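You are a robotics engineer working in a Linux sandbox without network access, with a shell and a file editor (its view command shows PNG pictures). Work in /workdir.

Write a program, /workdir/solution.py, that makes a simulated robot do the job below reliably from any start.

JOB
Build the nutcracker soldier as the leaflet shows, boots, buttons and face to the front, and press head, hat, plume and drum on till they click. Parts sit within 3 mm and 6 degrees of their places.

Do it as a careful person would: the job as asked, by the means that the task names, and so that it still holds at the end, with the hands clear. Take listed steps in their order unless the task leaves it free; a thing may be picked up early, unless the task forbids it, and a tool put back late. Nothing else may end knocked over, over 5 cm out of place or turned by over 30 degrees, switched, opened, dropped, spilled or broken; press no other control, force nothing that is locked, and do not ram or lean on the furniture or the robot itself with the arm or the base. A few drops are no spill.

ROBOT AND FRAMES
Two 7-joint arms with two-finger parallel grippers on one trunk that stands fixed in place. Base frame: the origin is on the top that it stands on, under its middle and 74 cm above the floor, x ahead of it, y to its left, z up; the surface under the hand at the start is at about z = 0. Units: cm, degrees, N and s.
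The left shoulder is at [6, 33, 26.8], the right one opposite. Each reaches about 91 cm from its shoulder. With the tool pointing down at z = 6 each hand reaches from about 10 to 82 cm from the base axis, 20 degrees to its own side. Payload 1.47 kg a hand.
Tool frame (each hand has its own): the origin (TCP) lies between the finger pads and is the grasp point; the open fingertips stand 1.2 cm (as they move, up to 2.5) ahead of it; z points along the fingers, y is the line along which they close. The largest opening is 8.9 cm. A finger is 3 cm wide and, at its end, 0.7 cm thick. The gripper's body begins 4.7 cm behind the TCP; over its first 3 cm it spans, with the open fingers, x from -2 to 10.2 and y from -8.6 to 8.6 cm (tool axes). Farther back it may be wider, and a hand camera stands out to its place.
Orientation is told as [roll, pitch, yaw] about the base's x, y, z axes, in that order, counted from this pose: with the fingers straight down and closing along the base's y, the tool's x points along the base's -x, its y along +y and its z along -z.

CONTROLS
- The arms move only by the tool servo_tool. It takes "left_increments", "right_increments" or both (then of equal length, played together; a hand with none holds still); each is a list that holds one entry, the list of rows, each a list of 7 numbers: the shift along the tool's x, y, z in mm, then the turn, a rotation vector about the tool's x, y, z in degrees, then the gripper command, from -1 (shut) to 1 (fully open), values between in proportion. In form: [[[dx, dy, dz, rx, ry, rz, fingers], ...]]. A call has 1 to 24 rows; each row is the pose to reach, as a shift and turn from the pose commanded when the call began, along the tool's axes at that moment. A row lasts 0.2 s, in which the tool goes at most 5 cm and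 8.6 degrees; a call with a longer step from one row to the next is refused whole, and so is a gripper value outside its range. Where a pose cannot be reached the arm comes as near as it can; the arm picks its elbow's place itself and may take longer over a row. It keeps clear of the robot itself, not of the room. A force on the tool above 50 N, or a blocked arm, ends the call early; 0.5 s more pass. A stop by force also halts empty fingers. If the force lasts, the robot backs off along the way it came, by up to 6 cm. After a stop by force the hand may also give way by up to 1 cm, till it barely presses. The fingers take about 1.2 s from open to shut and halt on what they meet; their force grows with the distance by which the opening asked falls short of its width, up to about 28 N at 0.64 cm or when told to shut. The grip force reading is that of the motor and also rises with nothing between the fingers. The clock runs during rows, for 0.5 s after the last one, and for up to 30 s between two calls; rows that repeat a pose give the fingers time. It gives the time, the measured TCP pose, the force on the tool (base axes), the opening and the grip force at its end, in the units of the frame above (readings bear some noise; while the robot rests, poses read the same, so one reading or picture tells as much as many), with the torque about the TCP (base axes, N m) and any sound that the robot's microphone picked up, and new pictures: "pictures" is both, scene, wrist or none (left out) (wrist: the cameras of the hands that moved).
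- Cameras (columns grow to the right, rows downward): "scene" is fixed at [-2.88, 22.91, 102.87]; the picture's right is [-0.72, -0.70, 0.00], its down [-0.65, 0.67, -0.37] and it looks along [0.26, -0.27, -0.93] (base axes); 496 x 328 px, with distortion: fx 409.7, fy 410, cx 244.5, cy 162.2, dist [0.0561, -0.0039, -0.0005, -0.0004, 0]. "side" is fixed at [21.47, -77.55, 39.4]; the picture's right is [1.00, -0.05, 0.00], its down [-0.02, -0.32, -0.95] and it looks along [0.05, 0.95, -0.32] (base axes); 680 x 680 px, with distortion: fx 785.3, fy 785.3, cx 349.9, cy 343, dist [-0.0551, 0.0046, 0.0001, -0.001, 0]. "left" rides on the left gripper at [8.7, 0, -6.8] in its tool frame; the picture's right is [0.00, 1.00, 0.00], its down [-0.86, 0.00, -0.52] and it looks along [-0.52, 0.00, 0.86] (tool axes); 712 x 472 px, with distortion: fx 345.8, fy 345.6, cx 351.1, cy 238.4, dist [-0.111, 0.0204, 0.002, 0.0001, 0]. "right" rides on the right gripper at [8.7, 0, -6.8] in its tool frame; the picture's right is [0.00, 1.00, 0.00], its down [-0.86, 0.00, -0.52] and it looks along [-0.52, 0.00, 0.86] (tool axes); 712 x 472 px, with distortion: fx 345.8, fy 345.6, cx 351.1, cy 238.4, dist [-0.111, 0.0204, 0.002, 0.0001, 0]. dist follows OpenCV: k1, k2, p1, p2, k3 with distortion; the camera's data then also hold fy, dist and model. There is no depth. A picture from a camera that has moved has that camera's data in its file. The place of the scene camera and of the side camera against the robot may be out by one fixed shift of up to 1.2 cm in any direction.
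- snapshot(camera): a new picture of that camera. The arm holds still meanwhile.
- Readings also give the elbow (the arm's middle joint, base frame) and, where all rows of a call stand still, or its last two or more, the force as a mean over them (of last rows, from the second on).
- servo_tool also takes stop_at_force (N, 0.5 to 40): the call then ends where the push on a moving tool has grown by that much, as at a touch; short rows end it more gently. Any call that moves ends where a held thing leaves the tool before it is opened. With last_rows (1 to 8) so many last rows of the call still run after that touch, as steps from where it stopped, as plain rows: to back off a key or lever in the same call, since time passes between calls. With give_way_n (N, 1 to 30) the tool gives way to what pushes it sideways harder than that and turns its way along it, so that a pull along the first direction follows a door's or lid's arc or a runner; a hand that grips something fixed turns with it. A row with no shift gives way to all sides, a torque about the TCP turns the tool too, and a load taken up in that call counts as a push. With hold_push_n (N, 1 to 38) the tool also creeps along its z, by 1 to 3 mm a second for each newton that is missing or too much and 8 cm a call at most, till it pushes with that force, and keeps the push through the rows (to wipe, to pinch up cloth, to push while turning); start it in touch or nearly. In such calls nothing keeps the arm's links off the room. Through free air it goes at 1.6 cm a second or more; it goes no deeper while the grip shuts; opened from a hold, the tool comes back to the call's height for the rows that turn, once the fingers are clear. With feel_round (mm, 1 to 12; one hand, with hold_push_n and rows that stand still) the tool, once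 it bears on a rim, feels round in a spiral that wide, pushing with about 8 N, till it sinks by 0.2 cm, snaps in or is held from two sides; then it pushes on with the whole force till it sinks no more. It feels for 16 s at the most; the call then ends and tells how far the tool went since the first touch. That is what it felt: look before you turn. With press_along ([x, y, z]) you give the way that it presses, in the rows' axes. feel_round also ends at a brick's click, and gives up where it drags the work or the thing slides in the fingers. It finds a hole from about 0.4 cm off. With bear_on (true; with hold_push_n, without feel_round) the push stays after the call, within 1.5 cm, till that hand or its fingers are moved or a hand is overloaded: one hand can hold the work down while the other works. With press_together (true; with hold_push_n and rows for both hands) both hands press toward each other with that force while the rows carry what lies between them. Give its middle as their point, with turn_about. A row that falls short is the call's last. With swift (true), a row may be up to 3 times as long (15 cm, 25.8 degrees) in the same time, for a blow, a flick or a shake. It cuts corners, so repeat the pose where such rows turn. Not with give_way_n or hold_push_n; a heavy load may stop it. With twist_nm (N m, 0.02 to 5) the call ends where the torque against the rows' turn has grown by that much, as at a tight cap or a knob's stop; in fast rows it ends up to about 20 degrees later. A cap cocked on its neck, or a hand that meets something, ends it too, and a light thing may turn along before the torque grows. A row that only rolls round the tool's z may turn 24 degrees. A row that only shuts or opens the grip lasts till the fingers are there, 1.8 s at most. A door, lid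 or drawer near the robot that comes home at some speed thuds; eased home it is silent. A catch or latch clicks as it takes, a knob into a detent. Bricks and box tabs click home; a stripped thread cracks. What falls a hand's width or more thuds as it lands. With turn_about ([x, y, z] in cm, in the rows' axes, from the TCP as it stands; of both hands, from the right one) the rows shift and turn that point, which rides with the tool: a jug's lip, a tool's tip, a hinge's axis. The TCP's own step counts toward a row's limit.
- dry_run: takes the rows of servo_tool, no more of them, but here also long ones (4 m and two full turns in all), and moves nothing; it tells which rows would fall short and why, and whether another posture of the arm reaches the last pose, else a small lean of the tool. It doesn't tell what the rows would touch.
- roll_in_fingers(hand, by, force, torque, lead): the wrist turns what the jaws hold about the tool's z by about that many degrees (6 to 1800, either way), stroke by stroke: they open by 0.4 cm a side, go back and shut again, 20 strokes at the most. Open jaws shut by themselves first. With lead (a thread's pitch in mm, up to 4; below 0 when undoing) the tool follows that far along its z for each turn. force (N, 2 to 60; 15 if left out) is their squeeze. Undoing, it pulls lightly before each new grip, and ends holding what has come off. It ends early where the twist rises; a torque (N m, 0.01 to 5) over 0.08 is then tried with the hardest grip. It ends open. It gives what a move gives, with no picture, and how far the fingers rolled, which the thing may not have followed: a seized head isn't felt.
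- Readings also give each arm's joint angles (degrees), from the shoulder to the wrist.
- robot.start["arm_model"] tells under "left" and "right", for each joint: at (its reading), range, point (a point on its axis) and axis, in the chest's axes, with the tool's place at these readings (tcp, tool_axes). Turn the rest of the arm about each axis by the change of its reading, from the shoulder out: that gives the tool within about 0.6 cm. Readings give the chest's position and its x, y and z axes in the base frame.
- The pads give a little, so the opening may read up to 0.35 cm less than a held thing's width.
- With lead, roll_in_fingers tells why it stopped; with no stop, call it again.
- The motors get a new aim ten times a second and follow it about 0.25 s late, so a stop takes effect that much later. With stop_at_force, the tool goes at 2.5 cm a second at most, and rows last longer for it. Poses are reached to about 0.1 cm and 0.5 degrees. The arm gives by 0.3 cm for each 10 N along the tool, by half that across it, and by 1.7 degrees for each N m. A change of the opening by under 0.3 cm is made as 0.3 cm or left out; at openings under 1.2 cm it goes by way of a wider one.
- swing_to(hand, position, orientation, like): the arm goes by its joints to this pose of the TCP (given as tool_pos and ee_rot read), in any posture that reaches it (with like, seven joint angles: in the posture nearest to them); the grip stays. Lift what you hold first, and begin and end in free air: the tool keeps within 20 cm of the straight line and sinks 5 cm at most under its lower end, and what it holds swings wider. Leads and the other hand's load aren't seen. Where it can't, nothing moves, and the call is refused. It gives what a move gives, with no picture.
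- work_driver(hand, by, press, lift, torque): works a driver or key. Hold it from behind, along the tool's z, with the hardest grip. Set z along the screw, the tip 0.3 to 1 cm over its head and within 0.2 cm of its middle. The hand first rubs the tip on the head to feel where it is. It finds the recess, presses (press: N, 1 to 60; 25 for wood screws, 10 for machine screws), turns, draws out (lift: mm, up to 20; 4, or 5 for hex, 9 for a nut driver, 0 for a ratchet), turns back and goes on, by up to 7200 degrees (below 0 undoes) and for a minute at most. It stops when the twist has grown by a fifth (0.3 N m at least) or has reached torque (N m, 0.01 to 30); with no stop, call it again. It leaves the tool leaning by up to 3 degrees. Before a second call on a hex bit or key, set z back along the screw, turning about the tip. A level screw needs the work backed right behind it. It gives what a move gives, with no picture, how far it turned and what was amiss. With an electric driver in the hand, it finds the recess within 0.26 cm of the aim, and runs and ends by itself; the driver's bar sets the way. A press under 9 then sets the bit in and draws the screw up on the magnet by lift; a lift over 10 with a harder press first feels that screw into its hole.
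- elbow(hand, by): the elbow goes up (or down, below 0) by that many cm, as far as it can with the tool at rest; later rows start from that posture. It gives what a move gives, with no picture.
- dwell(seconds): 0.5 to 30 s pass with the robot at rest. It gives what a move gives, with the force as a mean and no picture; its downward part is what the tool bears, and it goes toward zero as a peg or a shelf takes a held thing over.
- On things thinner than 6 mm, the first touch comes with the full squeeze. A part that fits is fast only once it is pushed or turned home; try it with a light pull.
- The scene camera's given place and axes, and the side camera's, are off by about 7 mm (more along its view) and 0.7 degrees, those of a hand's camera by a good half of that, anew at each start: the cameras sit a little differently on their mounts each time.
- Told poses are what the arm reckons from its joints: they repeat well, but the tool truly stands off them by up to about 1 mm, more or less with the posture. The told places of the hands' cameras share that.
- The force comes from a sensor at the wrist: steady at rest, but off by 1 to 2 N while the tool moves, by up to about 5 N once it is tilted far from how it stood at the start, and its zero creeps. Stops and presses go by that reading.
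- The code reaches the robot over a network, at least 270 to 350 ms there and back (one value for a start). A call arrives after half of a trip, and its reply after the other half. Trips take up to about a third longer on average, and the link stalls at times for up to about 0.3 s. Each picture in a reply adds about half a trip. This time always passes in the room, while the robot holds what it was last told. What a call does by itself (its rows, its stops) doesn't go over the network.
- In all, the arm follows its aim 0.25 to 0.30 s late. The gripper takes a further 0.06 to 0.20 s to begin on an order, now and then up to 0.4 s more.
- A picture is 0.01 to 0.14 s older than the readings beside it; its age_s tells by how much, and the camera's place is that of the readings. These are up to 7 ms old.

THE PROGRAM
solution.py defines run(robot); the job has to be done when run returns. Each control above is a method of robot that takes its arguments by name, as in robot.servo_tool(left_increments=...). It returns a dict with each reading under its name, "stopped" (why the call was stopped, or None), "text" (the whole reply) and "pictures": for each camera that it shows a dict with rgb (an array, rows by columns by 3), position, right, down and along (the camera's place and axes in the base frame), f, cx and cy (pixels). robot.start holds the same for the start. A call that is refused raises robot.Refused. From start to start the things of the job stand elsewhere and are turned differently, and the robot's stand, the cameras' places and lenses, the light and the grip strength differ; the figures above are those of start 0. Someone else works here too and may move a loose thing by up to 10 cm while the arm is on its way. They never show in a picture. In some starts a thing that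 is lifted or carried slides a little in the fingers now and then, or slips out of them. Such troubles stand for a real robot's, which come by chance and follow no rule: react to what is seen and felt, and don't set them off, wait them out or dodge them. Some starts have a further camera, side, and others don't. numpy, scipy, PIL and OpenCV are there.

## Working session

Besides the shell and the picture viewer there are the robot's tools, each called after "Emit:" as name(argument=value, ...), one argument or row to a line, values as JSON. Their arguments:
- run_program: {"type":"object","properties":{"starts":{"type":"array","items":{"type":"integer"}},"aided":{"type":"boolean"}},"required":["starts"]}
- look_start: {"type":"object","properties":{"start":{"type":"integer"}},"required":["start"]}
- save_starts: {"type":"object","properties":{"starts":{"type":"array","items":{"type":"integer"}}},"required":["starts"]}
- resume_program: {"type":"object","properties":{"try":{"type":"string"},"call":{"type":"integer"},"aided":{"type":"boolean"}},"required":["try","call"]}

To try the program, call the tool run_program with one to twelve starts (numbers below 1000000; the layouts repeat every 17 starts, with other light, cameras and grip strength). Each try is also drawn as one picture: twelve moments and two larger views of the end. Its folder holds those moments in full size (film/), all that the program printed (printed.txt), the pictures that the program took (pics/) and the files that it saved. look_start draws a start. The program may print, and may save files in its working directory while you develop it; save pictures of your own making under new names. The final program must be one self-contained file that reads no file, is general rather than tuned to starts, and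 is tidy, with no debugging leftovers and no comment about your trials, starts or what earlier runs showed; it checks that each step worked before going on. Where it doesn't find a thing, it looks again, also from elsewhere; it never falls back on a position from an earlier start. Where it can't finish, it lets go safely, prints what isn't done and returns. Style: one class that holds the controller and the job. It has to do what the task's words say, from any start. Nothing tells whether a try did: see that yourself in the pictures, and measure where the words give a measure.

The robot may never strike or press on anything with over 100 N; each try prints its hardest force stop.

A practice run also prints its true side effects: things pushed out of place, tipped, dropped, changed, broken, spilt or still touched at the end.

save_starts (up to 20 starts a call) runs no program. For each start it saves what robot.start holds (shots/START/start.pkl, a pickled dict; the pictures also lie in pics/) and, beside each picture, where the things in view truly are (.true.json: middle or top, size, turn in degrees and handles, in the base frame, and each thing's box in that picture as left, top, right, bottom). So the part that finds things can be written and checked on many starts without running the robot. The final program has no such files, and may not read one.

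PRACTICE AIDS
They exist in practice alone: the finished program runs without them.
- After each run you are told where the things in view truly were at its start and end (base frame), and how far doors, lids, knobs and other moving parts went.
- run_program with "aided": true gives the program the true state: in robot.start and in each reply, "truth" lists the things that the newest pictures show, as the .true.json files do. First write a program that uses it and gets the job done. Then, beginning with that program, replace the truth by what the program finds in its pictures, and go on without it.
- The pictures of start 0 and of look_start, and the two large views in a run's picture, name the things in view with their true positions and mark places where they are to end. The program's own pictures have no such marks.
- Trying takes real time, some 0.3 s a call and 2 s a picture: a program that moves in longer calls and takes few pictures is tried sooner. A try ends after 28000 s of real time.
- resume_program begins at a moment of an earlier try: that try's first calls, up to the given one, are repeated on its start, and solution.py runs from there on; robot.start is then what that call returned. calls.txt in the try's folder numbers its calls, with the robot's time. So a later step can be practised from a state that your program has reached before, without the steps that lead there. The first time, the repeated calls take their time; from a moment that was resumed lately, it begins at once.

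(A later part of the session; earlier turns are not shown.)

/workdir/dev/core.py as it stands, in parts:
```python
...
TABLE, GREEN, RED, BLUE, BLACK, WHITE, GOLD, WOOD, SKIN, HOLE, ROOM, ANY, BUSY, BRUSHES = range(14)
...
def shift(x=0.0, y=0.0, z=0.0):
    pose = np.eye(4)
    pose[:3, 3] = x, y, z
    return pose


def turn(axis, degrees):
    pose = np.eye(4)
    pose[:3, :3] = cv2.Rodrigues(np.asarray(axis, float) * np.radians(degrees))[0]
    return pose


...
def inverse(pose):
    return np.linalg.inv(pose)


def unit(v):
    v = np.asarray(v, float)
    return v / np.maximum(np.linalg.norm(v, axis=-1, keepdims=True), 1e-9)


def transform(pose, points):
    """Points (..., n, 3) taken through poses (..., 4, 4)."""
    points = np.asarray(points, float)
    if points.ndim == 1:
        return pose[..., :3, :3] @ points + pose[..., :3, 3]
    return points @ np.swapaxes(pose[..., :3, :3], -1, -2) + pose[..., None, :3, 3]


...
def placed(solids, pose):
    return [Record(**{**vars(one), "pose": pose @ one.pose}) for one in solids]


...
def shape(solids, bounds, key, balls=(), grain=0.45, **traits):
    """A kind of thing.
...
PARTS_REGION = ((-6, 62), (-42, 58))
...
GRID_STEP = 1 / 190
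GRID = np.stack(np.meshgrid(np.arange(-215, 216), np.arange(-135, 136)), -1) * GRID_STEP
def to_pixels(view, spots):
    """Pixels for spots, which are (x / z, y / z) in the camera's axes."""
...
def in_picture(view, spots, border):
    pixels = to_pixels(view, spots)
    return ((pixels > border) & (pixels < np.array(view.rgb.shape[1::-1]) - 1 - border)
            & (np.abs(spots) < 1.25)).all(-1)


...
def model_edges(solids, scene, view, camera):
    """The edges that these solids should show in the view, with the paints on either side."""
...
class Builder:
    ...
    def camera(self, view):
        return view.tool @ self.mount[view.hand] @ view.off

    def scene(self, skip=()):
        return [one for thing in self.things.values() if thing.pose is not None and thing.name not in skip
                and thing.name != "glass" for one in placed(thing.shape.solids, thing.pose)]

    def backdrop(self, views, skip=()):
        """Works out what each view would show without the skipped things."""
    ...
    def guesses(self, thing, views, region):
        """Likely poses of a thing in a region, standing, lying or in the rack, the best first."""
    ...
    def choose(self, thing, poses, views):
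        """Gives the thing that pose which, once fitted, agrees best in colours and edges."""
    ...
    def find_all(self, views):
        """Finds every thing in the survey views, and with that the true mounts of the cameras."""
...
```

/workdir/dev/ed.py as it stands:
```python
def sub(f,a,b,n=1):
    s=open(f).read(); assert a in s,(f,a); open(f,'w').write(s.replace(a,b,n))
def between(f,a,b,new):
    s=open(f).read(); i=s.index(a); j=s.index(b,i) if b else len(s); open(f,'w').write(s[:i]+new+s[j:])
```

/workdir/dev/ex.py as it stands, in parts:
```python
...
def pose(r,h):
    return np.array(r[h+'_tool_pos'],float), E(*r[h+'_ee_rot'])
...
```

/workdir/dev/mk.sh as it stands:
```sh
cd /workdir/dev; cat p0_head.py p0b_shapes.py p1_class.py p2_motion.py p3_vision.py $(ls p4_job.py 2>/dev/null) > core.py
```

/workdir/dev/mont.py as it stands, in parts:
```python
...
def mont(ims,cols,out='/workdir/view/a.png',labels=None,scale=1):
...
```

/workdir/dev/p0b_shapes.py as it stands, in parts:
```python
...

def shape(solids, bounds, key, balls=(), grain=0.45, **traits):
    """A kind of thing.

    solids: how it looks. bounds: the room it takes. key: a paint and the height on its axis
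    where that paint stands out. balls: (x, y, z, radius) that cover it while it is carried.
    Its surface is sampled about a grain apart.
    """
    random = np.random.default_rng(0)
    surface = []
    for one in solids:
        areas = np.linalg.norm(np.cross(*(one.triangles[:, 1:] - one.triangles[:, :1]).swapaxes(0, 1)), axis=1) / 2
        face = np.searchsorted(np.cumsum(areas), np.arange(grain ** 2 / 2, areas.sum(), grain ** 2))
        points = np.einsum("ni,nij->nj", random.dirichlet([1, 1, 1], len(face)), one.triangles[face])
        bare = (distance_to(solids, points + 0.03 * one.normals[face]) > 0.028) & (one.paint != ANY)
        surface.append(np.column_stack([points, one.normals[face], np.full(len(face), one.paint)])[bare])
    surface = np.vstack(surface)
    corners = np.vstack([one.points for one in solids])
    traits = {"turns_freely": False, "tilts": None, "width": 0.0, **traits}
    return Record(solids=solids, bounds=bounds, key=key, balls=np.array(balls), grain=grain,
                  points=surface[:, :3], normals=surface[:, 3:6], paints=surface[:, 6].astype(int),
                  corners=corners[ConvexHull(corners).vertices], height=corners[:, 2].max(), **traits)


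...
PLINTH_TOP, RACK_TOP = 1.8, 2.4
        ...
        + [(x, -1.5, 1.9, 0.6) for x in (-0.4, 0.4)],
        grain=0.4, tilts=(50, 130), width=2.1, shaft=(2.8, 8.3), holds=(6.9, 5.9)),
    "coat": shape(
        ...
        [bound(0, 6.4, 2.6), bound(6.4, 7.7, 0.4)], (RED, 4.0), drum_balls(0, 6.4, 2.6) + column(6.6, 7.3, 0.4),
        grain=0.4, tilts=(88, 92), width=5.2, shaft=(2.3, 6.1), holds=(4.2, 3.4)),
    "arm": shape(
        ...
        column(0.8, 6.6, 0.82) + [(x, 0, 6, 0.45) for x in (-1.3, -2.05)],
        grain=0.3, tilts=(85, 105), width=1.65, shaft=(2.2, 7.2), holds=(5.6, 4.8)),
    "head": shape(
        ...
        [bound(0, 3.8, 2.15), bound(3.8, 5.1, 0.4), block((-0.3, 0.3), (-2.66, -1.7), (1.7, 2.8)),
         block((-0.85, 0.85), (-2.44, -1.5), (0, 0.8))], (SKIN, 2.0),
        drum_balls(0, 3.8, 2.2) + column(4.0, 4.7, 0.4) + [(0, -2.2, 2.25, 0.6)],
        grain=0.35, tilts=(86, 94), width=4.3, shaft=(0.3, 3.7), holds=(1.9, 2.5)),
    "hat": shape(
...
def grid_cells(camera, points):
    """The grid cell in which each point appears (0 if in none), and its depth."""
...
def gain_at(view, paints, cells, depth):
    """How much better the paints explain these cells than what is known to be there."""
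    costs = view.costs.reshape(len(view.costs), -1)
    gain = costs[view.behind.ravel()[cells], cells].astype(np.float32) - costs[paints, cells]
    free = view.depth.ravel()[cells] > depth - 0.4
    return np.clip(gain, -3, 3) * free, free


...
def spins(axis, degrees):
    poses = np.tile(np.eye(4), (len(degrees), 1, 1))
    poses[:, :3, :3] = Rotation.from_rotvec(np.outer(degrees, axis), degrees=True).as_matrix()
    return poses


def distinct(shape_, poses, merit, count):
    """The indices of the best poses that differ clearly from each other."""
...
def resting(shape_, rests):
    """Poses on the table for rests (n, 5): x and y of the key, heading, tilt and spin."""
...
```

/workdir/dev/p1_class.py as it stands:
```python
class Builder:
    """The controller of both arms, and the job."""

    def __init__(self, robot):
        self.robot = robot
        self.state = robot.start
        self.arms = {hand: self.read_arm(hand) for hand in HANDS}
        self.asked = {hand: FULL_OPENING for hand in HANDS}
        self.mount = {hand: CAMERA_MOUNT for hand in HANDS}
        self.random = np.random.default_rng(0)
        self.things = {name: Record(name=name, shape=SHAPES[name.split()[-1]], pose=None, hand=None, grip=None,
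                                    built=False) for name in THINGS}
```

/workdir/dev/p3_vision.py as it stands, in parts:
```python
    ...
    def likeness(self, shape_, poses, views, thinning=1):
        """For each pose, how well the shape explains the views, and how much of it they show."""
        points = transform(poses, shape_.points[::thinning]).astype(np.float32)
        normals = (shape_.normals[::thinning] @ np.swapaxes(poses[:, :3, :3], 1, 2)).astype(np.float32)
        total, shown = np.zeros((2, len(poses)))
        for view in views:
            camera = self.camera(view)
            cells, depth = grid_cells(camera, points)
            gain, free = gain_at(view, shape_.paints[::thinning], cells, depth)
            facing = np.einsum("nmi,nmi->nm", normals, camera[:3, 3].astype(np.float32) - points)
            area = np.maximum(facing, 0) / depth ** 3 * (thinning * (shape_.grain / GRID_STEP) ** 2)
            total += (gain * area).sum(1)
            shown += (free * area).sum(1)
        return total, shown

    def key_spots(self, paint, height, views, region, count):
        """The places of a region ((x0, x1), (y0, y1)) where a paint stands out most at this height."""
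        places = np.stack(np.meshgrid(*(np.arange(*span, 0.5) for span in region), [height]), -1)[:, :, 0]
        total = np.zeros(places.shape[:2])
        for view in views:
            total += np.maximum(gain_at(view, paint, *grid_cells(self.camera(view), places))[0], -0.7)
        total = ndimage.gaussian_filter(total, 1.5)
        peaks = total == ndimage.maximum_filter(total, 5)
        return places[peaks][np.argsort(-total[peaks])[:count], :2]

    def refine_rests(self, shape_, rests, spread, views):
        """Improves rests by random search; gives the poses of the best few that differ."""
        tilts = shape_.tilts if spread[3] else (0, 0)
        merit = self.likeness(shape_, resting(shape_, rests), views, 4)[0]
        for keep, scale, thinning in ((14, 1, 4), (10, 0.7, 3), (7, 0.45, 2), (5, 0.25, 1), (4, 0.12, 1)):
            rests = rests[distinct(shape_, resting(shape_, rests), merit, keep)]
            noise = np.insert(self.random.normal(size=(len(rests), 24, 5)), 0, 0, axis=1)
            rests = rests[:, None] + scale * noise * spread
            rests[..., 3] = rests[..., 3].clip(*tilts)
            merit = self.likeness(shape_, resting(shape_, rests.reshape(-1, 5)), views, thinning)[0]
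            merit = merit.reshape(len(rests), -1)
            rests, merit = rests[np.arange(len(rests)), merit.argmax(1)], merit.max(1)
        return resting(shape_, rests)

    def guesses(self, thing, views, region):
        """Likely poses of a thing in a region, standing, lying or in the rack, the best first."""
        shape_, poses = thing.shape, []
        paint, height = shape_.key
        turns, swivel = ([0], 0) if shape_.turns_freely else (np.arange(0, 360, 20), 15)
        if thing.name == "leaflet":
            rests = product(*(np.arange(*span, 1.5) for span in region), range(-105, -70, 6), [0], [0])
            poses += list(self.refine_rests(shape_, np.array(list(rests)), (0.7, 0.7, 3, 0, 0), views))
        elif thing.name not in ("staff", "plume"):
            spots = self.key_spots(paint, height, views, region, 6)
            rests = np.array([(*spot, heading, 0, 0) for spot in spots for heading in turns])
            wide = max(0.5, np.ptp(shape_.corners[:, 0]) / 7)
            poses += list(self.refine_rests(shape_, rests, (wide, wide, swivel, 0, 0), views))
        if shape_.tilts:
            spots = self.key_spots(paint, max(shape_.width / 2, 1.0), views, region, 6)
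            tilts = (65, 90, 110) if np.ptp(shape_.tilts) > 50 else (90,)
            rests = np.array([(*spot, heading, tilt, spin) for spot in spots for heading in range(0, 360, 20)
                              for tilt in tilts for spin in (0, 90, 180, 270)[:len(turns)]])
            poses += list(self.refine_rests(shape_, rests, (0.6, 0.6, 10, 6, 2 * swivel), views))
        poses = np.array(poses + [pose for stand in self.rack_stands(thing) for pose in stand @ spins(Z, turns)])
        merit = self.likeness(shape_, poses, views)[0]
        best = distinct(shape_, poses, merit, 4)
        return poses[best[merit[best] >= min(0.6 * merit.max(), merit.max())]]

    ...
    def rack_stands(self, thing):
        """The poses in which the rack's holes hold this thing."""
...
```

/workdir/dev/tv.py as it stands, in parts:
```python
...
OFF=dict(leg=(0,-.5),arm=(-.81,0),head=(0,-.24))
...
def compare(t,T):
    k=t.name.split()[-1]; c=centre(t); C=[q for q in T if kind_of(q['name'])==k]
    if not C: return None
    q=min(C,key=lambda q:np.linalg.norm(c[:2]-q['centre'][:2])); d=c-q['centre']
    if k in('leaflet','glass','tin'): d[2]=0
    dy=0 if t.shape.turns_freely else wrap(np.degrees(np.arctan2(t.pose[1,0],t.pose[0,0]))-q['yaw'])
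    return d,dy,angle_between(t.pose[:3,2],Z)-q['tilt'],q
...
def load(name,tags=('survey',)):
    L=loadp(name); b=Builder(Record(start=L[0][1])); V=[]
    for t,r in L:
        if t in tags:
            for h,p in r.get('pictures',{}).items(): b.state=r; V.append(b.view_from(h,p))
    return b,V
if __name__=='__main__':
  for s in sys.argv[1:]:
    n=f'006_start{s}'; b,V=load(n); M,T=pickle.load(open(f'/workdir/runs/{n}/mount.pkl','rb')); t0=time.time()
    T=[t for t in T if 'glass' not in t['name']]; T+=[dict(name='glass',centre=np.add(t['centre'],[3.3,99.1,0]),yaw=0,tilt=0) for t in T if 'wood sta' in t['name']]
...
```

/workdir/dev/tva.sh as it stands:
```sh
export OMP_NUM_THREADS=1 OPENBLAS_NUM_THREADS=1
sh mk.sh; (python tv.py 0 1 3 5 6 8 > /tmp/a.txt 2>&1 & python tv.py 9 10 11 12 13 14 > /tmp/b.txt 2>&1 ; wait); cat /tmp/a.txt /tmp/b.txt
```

```bash
cd /workdir/dev; export OMP_NUM_THREADS=1 OPENBLAS_NUM_THREADS=1; cat > t14.py <<'E'
from tv import *
PAL=np.array([[128,128,128],[0,200,0],[255,0,0],[0,0,255],[0,0,0],[255,255,255],[255,215,0],[200,170,110],[255,160,140],[80,0,80]],'u1')
def crops(b,V,c,name,r=7,N=110,mx=6):
    out=[]
    for v in V:
        C=b.camera(v); seen=transform(inverse(C),c)
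        if seen[2]<5 or not in_picture(v,seen[:2]/seen[2],15): continue
        sp=seen[:2]/seen[2]+np.stack(np.meshgrid(*[np.linspace(-r,r,2*N)/seen[2]]*2),-1)
        g=((sp-GRID[0,0])/GRID_STEP).astype('f4')
        if cv2.remap(v.depth,g,None,0)[N,N]<seen[2]-8: continue
        im=cv2.remap(v.rgb,to_pixels(v,sp),None,cv2.INTER_CUBIC); im=(255*(im/255)**.7).astype('u1')
        t=b.things[name]; e=model_edges(placed(t.shape.solids,t.pose),b.scene()+v.robot,v,C)
        for p in (e.spots-sp[0,0])/(sp[1,1]-sp[0,0]): cv2.circle(im,(int(p[0]*16),int(p[1]*16)),14,(0,255,255),-1,cv2.LINE_AA,4)
        cl=PAL[cv2.remap(v.costs[:9].argmin(0).astype('u1'),g,None,0)]
        out.append(np.vstack([im,cv2.resize(cl,(2*N,2*N))[::2]]))
    return (out+[np.zeros((3*N,2*N,3),'u1')]*mx)[:mx]
if __name__=='__main__':
  ims=[]
  for a in sys.argv[1:]:
    s,name=a.split(':'); name=name.replace('_',' '); n=f'006_start{s}'; b,V=load(n); M,T=pickle.load(open(f'/workdir/runs/{n}/mount.pkl','rb'))
    b.find_all(V); q=compare(b.things[name],T)[3]; print(a,q['centre'],q['yaw'],q['tilt'])
    ims+=crops(b,V,np.array(q['centre']),name)
  mont(ims,6)
E
python t14.py 3:head 10:one_leg 1:one_leg 13:one_leg
```

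```text
3:head [25.2, -5.8, 1.9] 70.0 90
10:one_leg [25.6, 24.3, 4.8] -32.0 0
1:one_leg [18.6, 22.6, 4.8] -32.0 0
13:one_leg [37.4, 25.4, 4.8] 71.0 0
```

View /workdir/view/a.png

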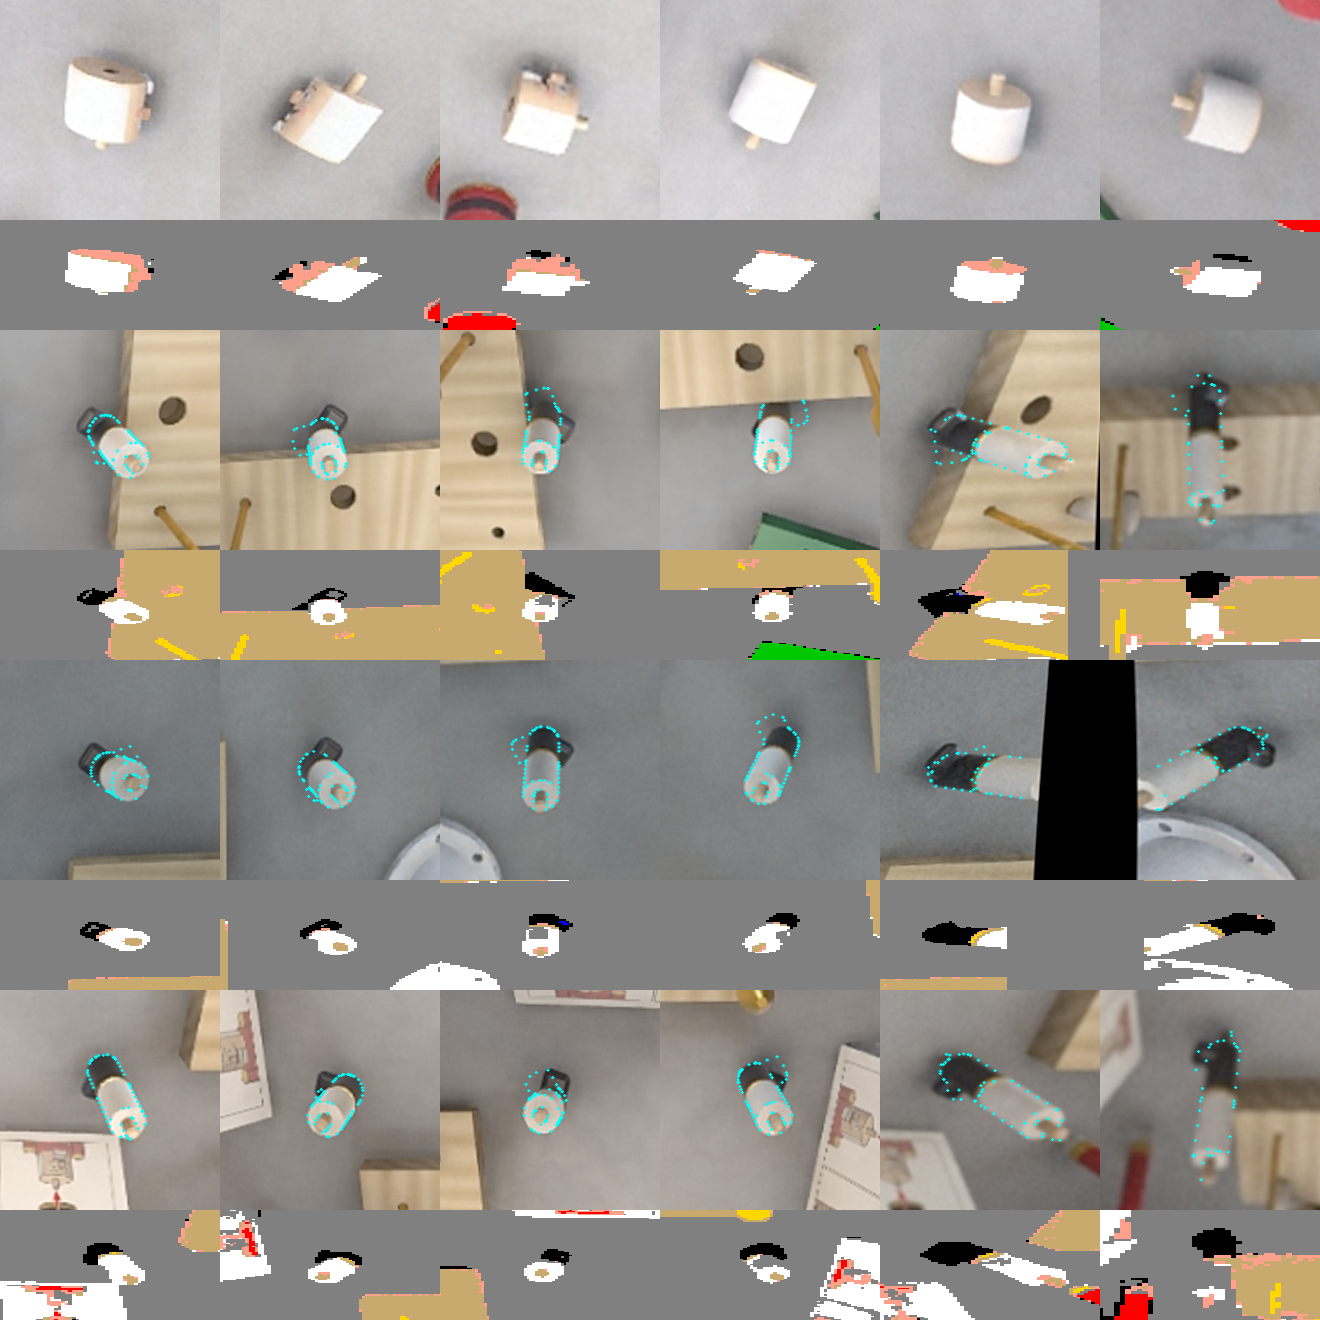

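```bash
cd /workdir/dev; python - <<'E'
from ed import *
sub('p0b_shapes.py','''def shape(solids''','''DIRECTIONS = unit([step for step in product(range(-3, 4), repeat=3) if max(np.abs(step)) == 3]).astype(np.float32)


def exposed(solids, points):
    """From which of the directions (d, n) no solid hides the points."""
    hidden = np.zeros((len(DIRECTIONS), len(points)), bool)
    for one in solids:
        outside = (points @ one.planes[:, :3].T + one.planes[:, 3]).astype(np.float32)
        for row, rate in zip(hidden, DIRECTIONS @ one.planes[:, :3].T + 1e-5):
            crossing = -outside / rate
            row |= crossing[:, rate < 0].max(1, initial=0) < crossing[:, rate > 0].min(1)
    return ~hidden


def shape(solids''')
sub('p0b_shapes.py',"""                  corners=corners""","""                  exposed=exposed(solids, surface[:, :3] + 0.08 * surface[:, 3:6]),
                  corners=corners""")
s=open('p0b_shapes.py').read()
import re
s=re.sub(r"\((GREEN|BUSY|BRUSHES|WOOD|BLACK|RED|BLUE|WHITE|GOLD), (\d+\.\d|RACK_TOP|PLINTH_TOP)\)",r"([\1], \2)",s).replace("(SKIN, 2.0)","([SKIN, WHITE], 2.0)")
open('p0b_shapes.py','w').write(s)
between('p3_vision.py','        points = transform(poses, shape_.points','    def key_spots','''        points = transform(poses, shape_.points[::thinning]).astype(np.float32)
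        total, shown = np.zeros((2, len(poses)))
        for view in views:
            camera = self.camera(view)
            cells, depth = grid_cells(camera, points)
            gain, free = gain_at(view, shape_.paints[::thinning], cells, depth)
            eyes = transform(inverse(poses), camera[:3, 3])
            facing = np.sum(shape_.normals[::thinning] * (eyes[:, None] - shape_.points[::thinning]), -1)
            facing *= shape_.exposed[((eyes - shape_.points.mean(0)) @ DIRECTIONS.T).argmax(1), ::thinning]
            area = np.maximum(facing, 0) / depth ** 3 * (thinning * (shape_.grain / GRID_STEP) ** 2)
            total += (gain * area).sum(1)
            shown += (free * area).sum(1)
        return total, shown

''')
sub('p3_vision.py',"def key_spots(self, paint, height","def key_spots(self, paints, height")
sub('p3_vision.py',"""            total += np.maximum(gain_at(view, paint, *grid_cells(self.camera(view), places))[0], -0.7)
""","""            cells = grid_cells(self.camera(view), places)
            total += np.max([gain_at(view, paint, *cells)[0] for paint in paints], axis=0).clip(-0.7)
""")
sub('p3_vision.py',"paint, height = shape_.key","paints, height = shape_.key")
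sub('p3_vision.py',"self.key_spots(paint,","self.key_spots(paints,",2)
sub('p3_vision.py',"views, region, 6)","views, region, 8)",2)
sub('p3_vision.py',"""        if thing.name == "leaflet":
            rests = product""","""        stands = [pose for stand in self.rack_stands(thing) for pose in stand @ spins(Z, turns)]
        if stands and thing.name in ("staff", "plume"):
            merit, shown = self.likeness(shape_, np.array(stands), views)
            if (merit / (shown + 1)).max() > 0.3:
                return stands[merit.argmax()][None]
        if thing.name == "leaflet":
            rests = product""")
sub('p3_vision.py',"poses + [pose for stand in self.rack_stands(thing) for pose in stand @ spins(Z, turns)]","poses + stands")
E
sh tva.sh; python -c "
import time; t=time.time(); import core; print(time.time()-t)"
```

```text
0 9s minmatch 0.91 minq 0.73 plume d=[ 0.1  0.1 -0.1] yaw 0 tilt 4 q 0.88 m 1.68; coat d=[-0.  0. -0.] yaw -114 tilt 0 q 0.86 m 2.09; one leg d=[0.1 0.2 1.1] yaw 179 tilt 0 q 0.82 m 1.73; other arm d=[-0.5  0.5  0. ] yaw -50 tilt 0 q 0.76 m 1.60
1 8s minmatch 1.45 minq 0.79 coat d=[-0.   0.  -0.1] yaw -34 tilt 0 q 0.90 m 2.32; one leg d=[0.3 1.  0. ] yaw -146 tilt 0 q 0.83 m 1.54
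3 8s minmatch 0.97 minq 0.81 tin d=[-1.9 -0.9  0. ] yaw 0 tilt 0 q 1.00 m 9.00; coat d=[-0.  -0.  -0.1] yaw -59 tilt 0 q 0.90 m 2.47; other leg d=[-0.5  0.7  0. ] yaw 113 tilt 0 q 0.85 m 1.31
5 8s minmatch 0.66 minq 0.71 coat d=[-0.  -0.1 -0. ] yaw 62 tilt 0 q 0.88 m 2.07
6 9s minmatch 0.00 minq 0.00 coat d=[ 0.   0.  -0.1] yaw -179 tilt 0 q 0.93 m 2.15; other leg d=[ 42.4 -22.1   0. ] yaw -51 tilt 0 q 0.00 m 0.00
8 9s minmatch 0.61 minq 0.74 other leg d=[ 0.5 -0.5  0.5] yaw 180 tilt 0 q 0.76 m 1.52
9 8s minmatch 1.12 minq 0.70 head d=[ 0.2 -0.  -0.1] yaw 1 tilt 1 q 0.73 m 1.31; one leg d=[ 0.1 -0.1  0. ] yaw 14 tilt 0 q 0.83 m 1.66; other leg d=[-0.  -0.3  0.9] yaw 172 tilt 1 q 0.77 m 1.30
10 8s minmatch 1.20 minq 0.78 plume d=[ 0.1 -0.  -0.1] yaw 0 tilt 6 q 0.87 m 1.35; head d=[ 0.2 -0.  -0.1] yaw 0 tilt 1 q 0.79 m 1.34; other leg d=[ 0.3 -0.1  0.1] yaw 5 tilt 0 q 0.92 m 1.42
11 8s minmatch 1.20 minq 0.75 coat d=[-0.  -0.1 -0. ] yaw 73 tilt 0 q 0.88 m 2.07
12 8s minmatch 1.08 minq 0.63 coat d=[ 0.1  0.  -0.1] yaw 14 tilt 0 q 0.87 m 2.45; head d=[ 0.1  0.1 -0. ] yaw -17 tilt 0 q 0.74 m 1.97
13 9s minmatch 0.00 minq 0.00 coat d=[ 0.1 -0.  -0. ] yaw -91 tilt 0 q 0.86 m 2.13; one leg d=[-0.3 -0.   0.2] yaw -23 tilt 0 q 0.89 m 1.25; other leg d=[ 23.1 -21.4   0. ] yaw -71 tilt 0 q 0.00 m 0.00
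14 9s minmatch 1.67 minq 0.74 plume d=[ 0.1 -0.  -0. ] yaw 0 tilt 5 q 0.86 m 1.67
0.6748242378234863
```

```bash
cd /workdir/dev; export OMP_NUM_THREADS=1 OPENBLAS_NUM_THREADS=1; cat > t15.py <<'E'
from tv import *
np.set_printoptions(precision=2,suppress=True,linewidth=190)
s,name=sys.argv[1].split(':'); name=name.replace('_',' '); n=f'006_start{s}'; b,V=load(n); M,T=pickle.load(open(f'/workdir/runs/{n}/mount.pkl','rb'))
b.find_all(V); t=b.things[name]; q=compare(t,T)[3]; print(q['centre'],q['yaw'],q['tilt'])
b.backdrop(V,[name]); k=name.split()[-1]
P=shift(*q['centre'])@turn(Z,q['yaw'])@turn(X,q['tilt'])@shift(*-np.array([*OFF.get(k,(0,0)),t.shape.height/2]))
print(b.likeness(t.shape,P@spins(Z,np.arange(-180,180,30)),V))
print(b.likeness(t.shape,t.pose[None],V))
G=b.guesses(t,V,PARTS_REGION)
for g in G:
    t.pose=g; m=b.likeness(t.shape,g[None],V)[0]; c=compare(t,T); b.choose(t,[g],V); print(m,c[:3],'->',compare(t,T)[:3],t.share,b.likeness(t.shape,t.pose[None],V)[0])
print(np.bincount(t.shape.paints), t.shape.exposed.mean(), (t.shape.points[:,1]<-1.1).sum())
E
python t15.py 1:one_leg;python t15.py 0:one_leg
```

```text
[18.6, 22.6, 4.8] -32.0 0
(array([2838.77, 2981.78, 2823.85, 2623.36, 2797.71, 2868.46, 3350.46, 3196.54, 2839.95, 2578.6 , 2545.48, 2582.11]), array([1948.88, 1915.41, 1947.78, 1998.4 , 2000.29, 1994.44, 1975.23, 2015.25, 2035.08, 2057.47, 2059.17, 2016.09]))
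(array([2956.47]), array([1911.08]))
[3004.54] (array([0.24, 0.97, 0.  ]), np.float64(-145.17518501283186), np.float64(0.0)) -> (array([0.28, 0.98, 0.  ]), np.float64(-146.21868423408378), np.float64(0.004121225351394716)) 0.8176943699731903 [2991.5]
[2873.05] (array([-0.21,  0.31,  0.  ]), np.float64(-43.70262248519464), np.float64(0.0)) -> (array([-0.17,  0.29,  0.  ]), np.float64(-35.37144145878085), np.float64(0.005750852480950046)) 0.8518518518518519 [2871.67]
[  0   0   0   0 159 178  13   0  45] 0.600336778539078 34
[27.8, 38.4, 1.1] 180.0 100
(array([2441.45, 2386.65, 2336.81, 2200.08, 2203.07, 2384.4 , 2483.04, 2274.63, 2135.5 , 2098.69, 2229.99, 2313.98]), array([1502.16, 1522.5 , 1553.22, 1550.08, 1572.52, 1581.97, 1567.56, 1584.21, 1590.76, 1566.71, 1554.87, 1528.81]))
(array([2594.14]), array([1497.42]))
[2441.] (array([-0.11, -0.06,  0.2 ]), np.float64(-2.214609865485585), np.float64(2.302991373299861)) -> (array([0.03, 0.03, 0.07]), np.float64(-0.19681898354639316), np.float64(0.27955671565943874)) 0.861764705882353 [2637.28]
[2129.48] (array([0.22, 0.38, 0.45]), np.float64(-179.8120737168642), np.float64(-9.298319416999604)) -> (array([0.35, 0.19, 0.83]), np.float64(173.78859761794467), np.float64(-1.7002921168429879)) 0.7569060773480663 [2433.31]
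[2053.49] (array([-0.35,  0.45,  0.38]), np.float64(166.3402270210728), np.float64(-14.608302759806207)) -> (array([-0.43,  0.2 ,  0.53]), np.float64(-156.7079320673426), np.float64(-5.282494420338381)) 0.5989304812834224 [2238.64]
[1484.69] (array([-0.34,  0.39,  1.23]), np.float64(155.27647389742265), np.float64(-27.621843759809607)) -> (array([-0.35,  0.33,  0.98]), np.float64(167.01746450368518), np.float64(-20.050679426076115)) 0.547945205479452 [1735.27]
[  0   0   0   0 159 178  13   0  45] 0.600336778539078 34
```

```bash
cd /workdir/dev; python - <<'E'
from ed import *
between('p3_vision.py','    def refine_rests','    def guesses','''    def refine_rests(self, shape_, rests, spread, views):
        """Improves rests by random search; gives the poses of the best few that differ."""
        tilts = shape_.tilts if spread[3] else (0, 0)
        merit = self.likeness(shape_, resting(shape_, rests), views, 6)[0]
        for keep, scale, thinning in ((14, 1, 6), (10, 0.7, 4), (6, 0.4, 2), (6, 0.3, 2), (4, 0.12, 1)):
            rests = rests[distinct(shape_, resting(shape_, rests), merit, keep)]
            noise = np.insert(self.random.normal(size=(len(rests), 24, 5)), 0, 0, axis=1)
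            rests = rests[:, None] + scale * noise * spread
            rests[..., 3] = rests[..., 3].clip(*tilts)
            merit = self.likeness(shape_, resting(shape_, rests.reshape(-1, 5)), views, thinning)[0]
            merit = merit.reshape(len(rests), -1)
            rests, merit = rests[np.arange(len(rests)), merit.argmax(1)], merit.max(1)
            if scale == 0.4 and shape_.tilts and not shape_.turns_freely:
                rests = np.array([(*rest[:3], np.clip(rest[3] + lean, *tilts), spin)
                                  for rest in rests[np.argsort(-merit)[:2]]
                                  for lean in ((0, -10, 10) if spread[3] else (0,)) for spin in range(0, 360, 10)])
                merit = self.likeness(shape_, resting(shape_, rests), views, thinning)[0]
        return resting(shape_, rests)

''')
sub('p0b_shapes.py',"grain=0.4, tilts=(50, 130)","grain=0.3, tilts=(50, 130)")
sub('p0b_shapes.py',"grain=0.4, tilts=(88, 92), width=5.2","grain=0.3, tilts=(88, 92), width=5.2")
sub('p0b_shapes.py',"grain=0.35, tilts=(86, 94)","grain=0.28, tilts=(86, 94)")
sub('p0b_shapes.py',"grain=0.3, tilts=(85, 105)","grain=0.25, tilts=(85, 105)")
E
sh tva.sh; python t14.py 6:other_leg 6:one_leg 13:other_leg 13:one_leg
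```

```text
0 11s minmatch 0.88 minq 0.72 tin d=[1.6 2.6 0. ] yaw 0 tilt 0 q 1.00 m 9.00; plume d=[ 0.1  0.1 -0.1] yaw 0 tilt 4 q 0.86 m 1.68; coat d=[-0.1  0.  -0. ] yaw 19 tilt 0 q 0.84 m 2.09
1 11s minmatch 1.43 minq 0.75 
3 11s minmatch 0.94 minq 0.81 tin d=[-3.5 -3.5  0. ] yaw 0 tilt 0 q 1.00 m 9.00
5 11s minmatch 0.66 minq 0.70 other leg d=[0.  0.3 0. ] yaw 29 tilt 0 q 0.88 m 1.02
6 11s minmatch 1.02 minq 0.74 coat d=[ 0.   0.  -0.1] yaw -180 tilt 0 q 0.93 m 2.18
8 11s minmatch 0.61 minq 0.74 tin d=[-2.  -3.1  0. ] yaw 0 tilt 0 q 1.00 m 9.00; other leg d=[-0.  -0.   0.1] yaw -6 tilt -0 q 0.81 m 1.48
9 10s minmatch 1.11 minq 0.71 tin d=[ 1.1 -2.8  0. ] yaw 0 tilt 0 q 1.00 m 9.00; coat d=[ 0.  -0.  -0.1] yaw -55 tilt 0 q 0.88 m 2.28; other leg d=[ 0.2  0.1 -0. ] yaw 1 tilt 1 q 0.86 m 1.59
10 10s minmatch 1.20 minq 0.79 tin d=[-2. -1.  0.] yaw 0 tilt 0 q 1.00 m 9.00; coat d=[-0.  -0.1 -0. ] yaw 17 tilt 0 q 0.90 m 2.26; other leg d=[ 0.3 -0.1  0.1] yaw 5 tilt 0 q 0.90 m 1.41
11 11s minmatch 1.20 minq 0.75 coat d=[-0.  -0.1 -0. ] yaw 7 tilt 0 q 0.86 m 2.05; other leg d=[ 0.1 -0.  -0. ] yaw -10 tilt 0 q 0.83 m 1.74
12 11s minmatch 1.09 minq 0.71 coat d=[ 0.1  0.  -0.1] yaw -20 tilt 0 q 0.88 m 2.43
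13 11s minmatch 0.00 minq 0.00 other leg d=[ 14.6 -13.9   0. ] yaw -71 tilt 0 q 0.00 m 0.00
14 11s minmatch 1.68 minq 0.74 plume d=[ 0.1 -0.  -0. ] yaw 0 tilt 5 q 0.84 m 1.68
6:other_leg [3.0, 10.1, 1.1] -59.0 100
6:one_leg [9.1, 22.6, 4.8] 51.0 0
13:other_leg [37.4, 25.4, 4.8] 71.0 0
13:one_leg [32.1, 42.8, 3.3] 31.0 55
```

View /workdir/view/a.png

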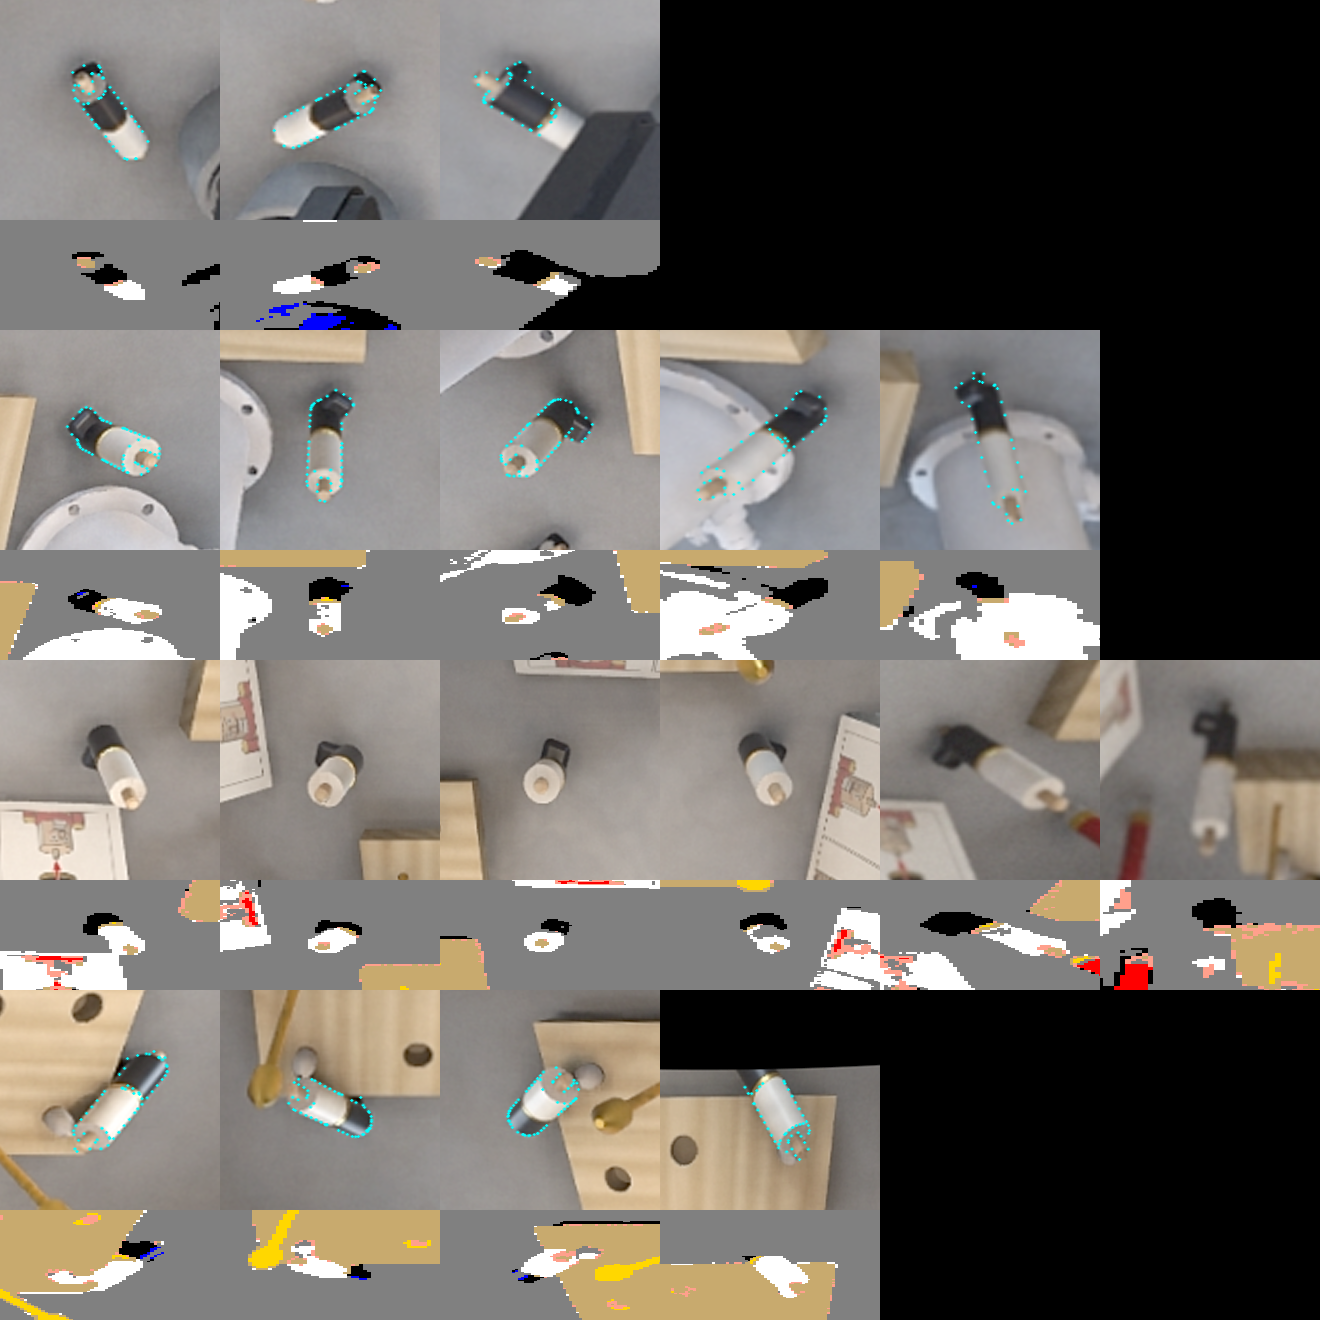

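```bash
cd /workdir/dev; export OMP_NUM_THREADS=1 OPENBLAS_NUM_THREADS=1; python - <<'E'
from ed import *
sub('p3_vision.py',"def key_spots(self, paints, height, views, region, count):","def key_spots(self, paints, height, views, region, count, size=0.0):")
sub('p3_vision.py',"total = ndimage.gaussian_filter(total, 1.5)","total = ndimage.gaussian_filter(total, max(1.5, 0.4 * size))")
sub('p3_vision.py',"""            spots = self.key_spots(paints, height, views, region, 8)
""","""            size = np.ptp(shape_.corners[:, 0])
            spots = self.key_spots(paints, height, views, region, 8, size)
""")
sub('p3_vision.py',"wide = max(0.5, np.ptp(shape_.corners[:, 0]) / 7)","wide = max(0.5, size / 7)")
E
sh mk.sh; cat >> t15.py <<'E'
print(b.key_spots([BLACK],3,V,PARTS_REGION,12).tolist())
E
python t15.py 13:other_leg
```

```text
[37.4, 25.4, 4.8] 71.0 0
(array([1335.9 , 1287.3 , 1267.74, 1399.17, 1592.3 , 1846.67, 2076.01, 1914.44, 1746.27, 1614.24, 1453.3 , 1373.91]), array([1500.77, 1483.45, 1456.98, 1440.99, 1437.45, 1446.07, 1461.69, 1448.05, 1410.56, 1424.97, 1462.11, 1496.03]))
(array([0.]), array([0.]))
[0.] (array([ 19.1, -13.9,   0. ]), np.float64(-71.0), np.float64(0.0)) -> (array([ 19.1, -13.9,   0. ]), np.float64(-71.0), np.float64(0.0)) 0.0 [0.]
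[0.] (array([ 19.42, -13.78,   0.  ]), np.float64(-31.0), np.float64(0.0)) -> (array([ 19.42, -13.78,   0.  ]), np.float64(-31.0), np.float64(0.0)) 0.0 [0.]
[0.] (array([ 19.59, -13.49,  -0.  ]), np.float64(9.0), np.float64(0.0)) -> (array([ 19.59, -13.49,  -0.  ]), np.float64(9.0), np.float64(0.0)) 0.0 [0.]
[0.] (array([ 19.53, -13.15,   0.  ]), np.float64(49.0), np.float64(0.0)) -> (array([ 19.53, -13.15,   0.  ]), np.float64(49.0), np.float64(0.0)) 0.0 [0.]
[  0   0   0   0 278 319  23   0  76] 0.6000079088895919 58
[[37.0, 24.5], [43.0, -2.5], [53.0, 48.0], [56.5, 12.0], [61.0, 4.5], [60.5, 4.5], [60.0, 4.5], [59.5, 4.5], [59.5, 12.0], [59.0, 12.0], [58.5, 12.0], [58.0, 12.0]]
```

```bash
cd /workdir/dev; python - <<'E'
from ed import *
sub('p3_vision.py',"""        peaks = total == ndimage.maximum_filter(total, 5)
""","""        peaks = (total == ndimage.maximum_filter(total, 5)) & (total >= min(0.2 * total.max(), total.max()))
""")
sub('p3_vision.py',"""        merit = self.likeness(shape_, resting(shape_, rests), views, 6)[0]
""","""        rests = np.tile(rests, (1 + 600 // len(rests), 1)).astype(float)
        rests[:, :2] += spread[:2] * self.random.normal(size=(len(rests), 2))
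        merit = self.likeness(shape_, resting(shape_, rests), views, 6)[0]
""")
E
sh tva.sh
```

```text
0 10s minmatch 0.87 minq 0.72 plume d=[ 0.1  0.1 -0.1] yaw 0 tilt 4 q 0.88 m 1.68; coat d=[-0.  0. -0.] yaw -55 tilt 0 q 0.85 m 2.11
1 9s minmatch 1.40 minq 0.78 coat d=[-0.   0.  -0.1] yaw -74 tilt 0 q 0.87 m 2.33
3 9s minmatch 0.96 minq 0.81 coat d=[-0.  -0.  -0.1] yaw -63 tilt 0 q 0.90 m 2.46
5 10s minmatch 0.67 minq 0.70 coat d=[-0.  -0.1 -0. ] yaw -19 tilt 0 q 0.84 m 2.07
6 10s minmatch 1.01 minq 0.74 
8 10s minmatch 0.61 minq 0.74 
9 10s minmatch 0.03 minq 0.56 drum d=[ 1.7 51.3 -0. ] yaw 0 tilt 0 q 0.56 m 0.03
10 10s minmatch 1.20 minq 0.79 coat d=[-0.  -0.1 -0. ] yaw 16 tilt 0 q 0.90 m 2.26
11 10s minmatch 1.20 minq 0.75 
12 9s minmatch 1.03 minq 0.63 
13 10s minmatch 0.44 minq 0.71 coat d=[ 0.1 -0.  -0. ] yaw 117 tilt 0 q 0.84 m 2.13; other leg d=[0.2 0.2 0.1] yaw 13 tilt 0 q 0.92 m 1.38
14 10s minmatch 1.68 minq 0.74 tin d=[-2.1 -0.8  0. ] yaw 0 tilt 0 q 1.00 m 9.00; plume d=[ 0.1 -0.  -0. ] yaw 0 tilt 5 q 0.85 m 1.68
```

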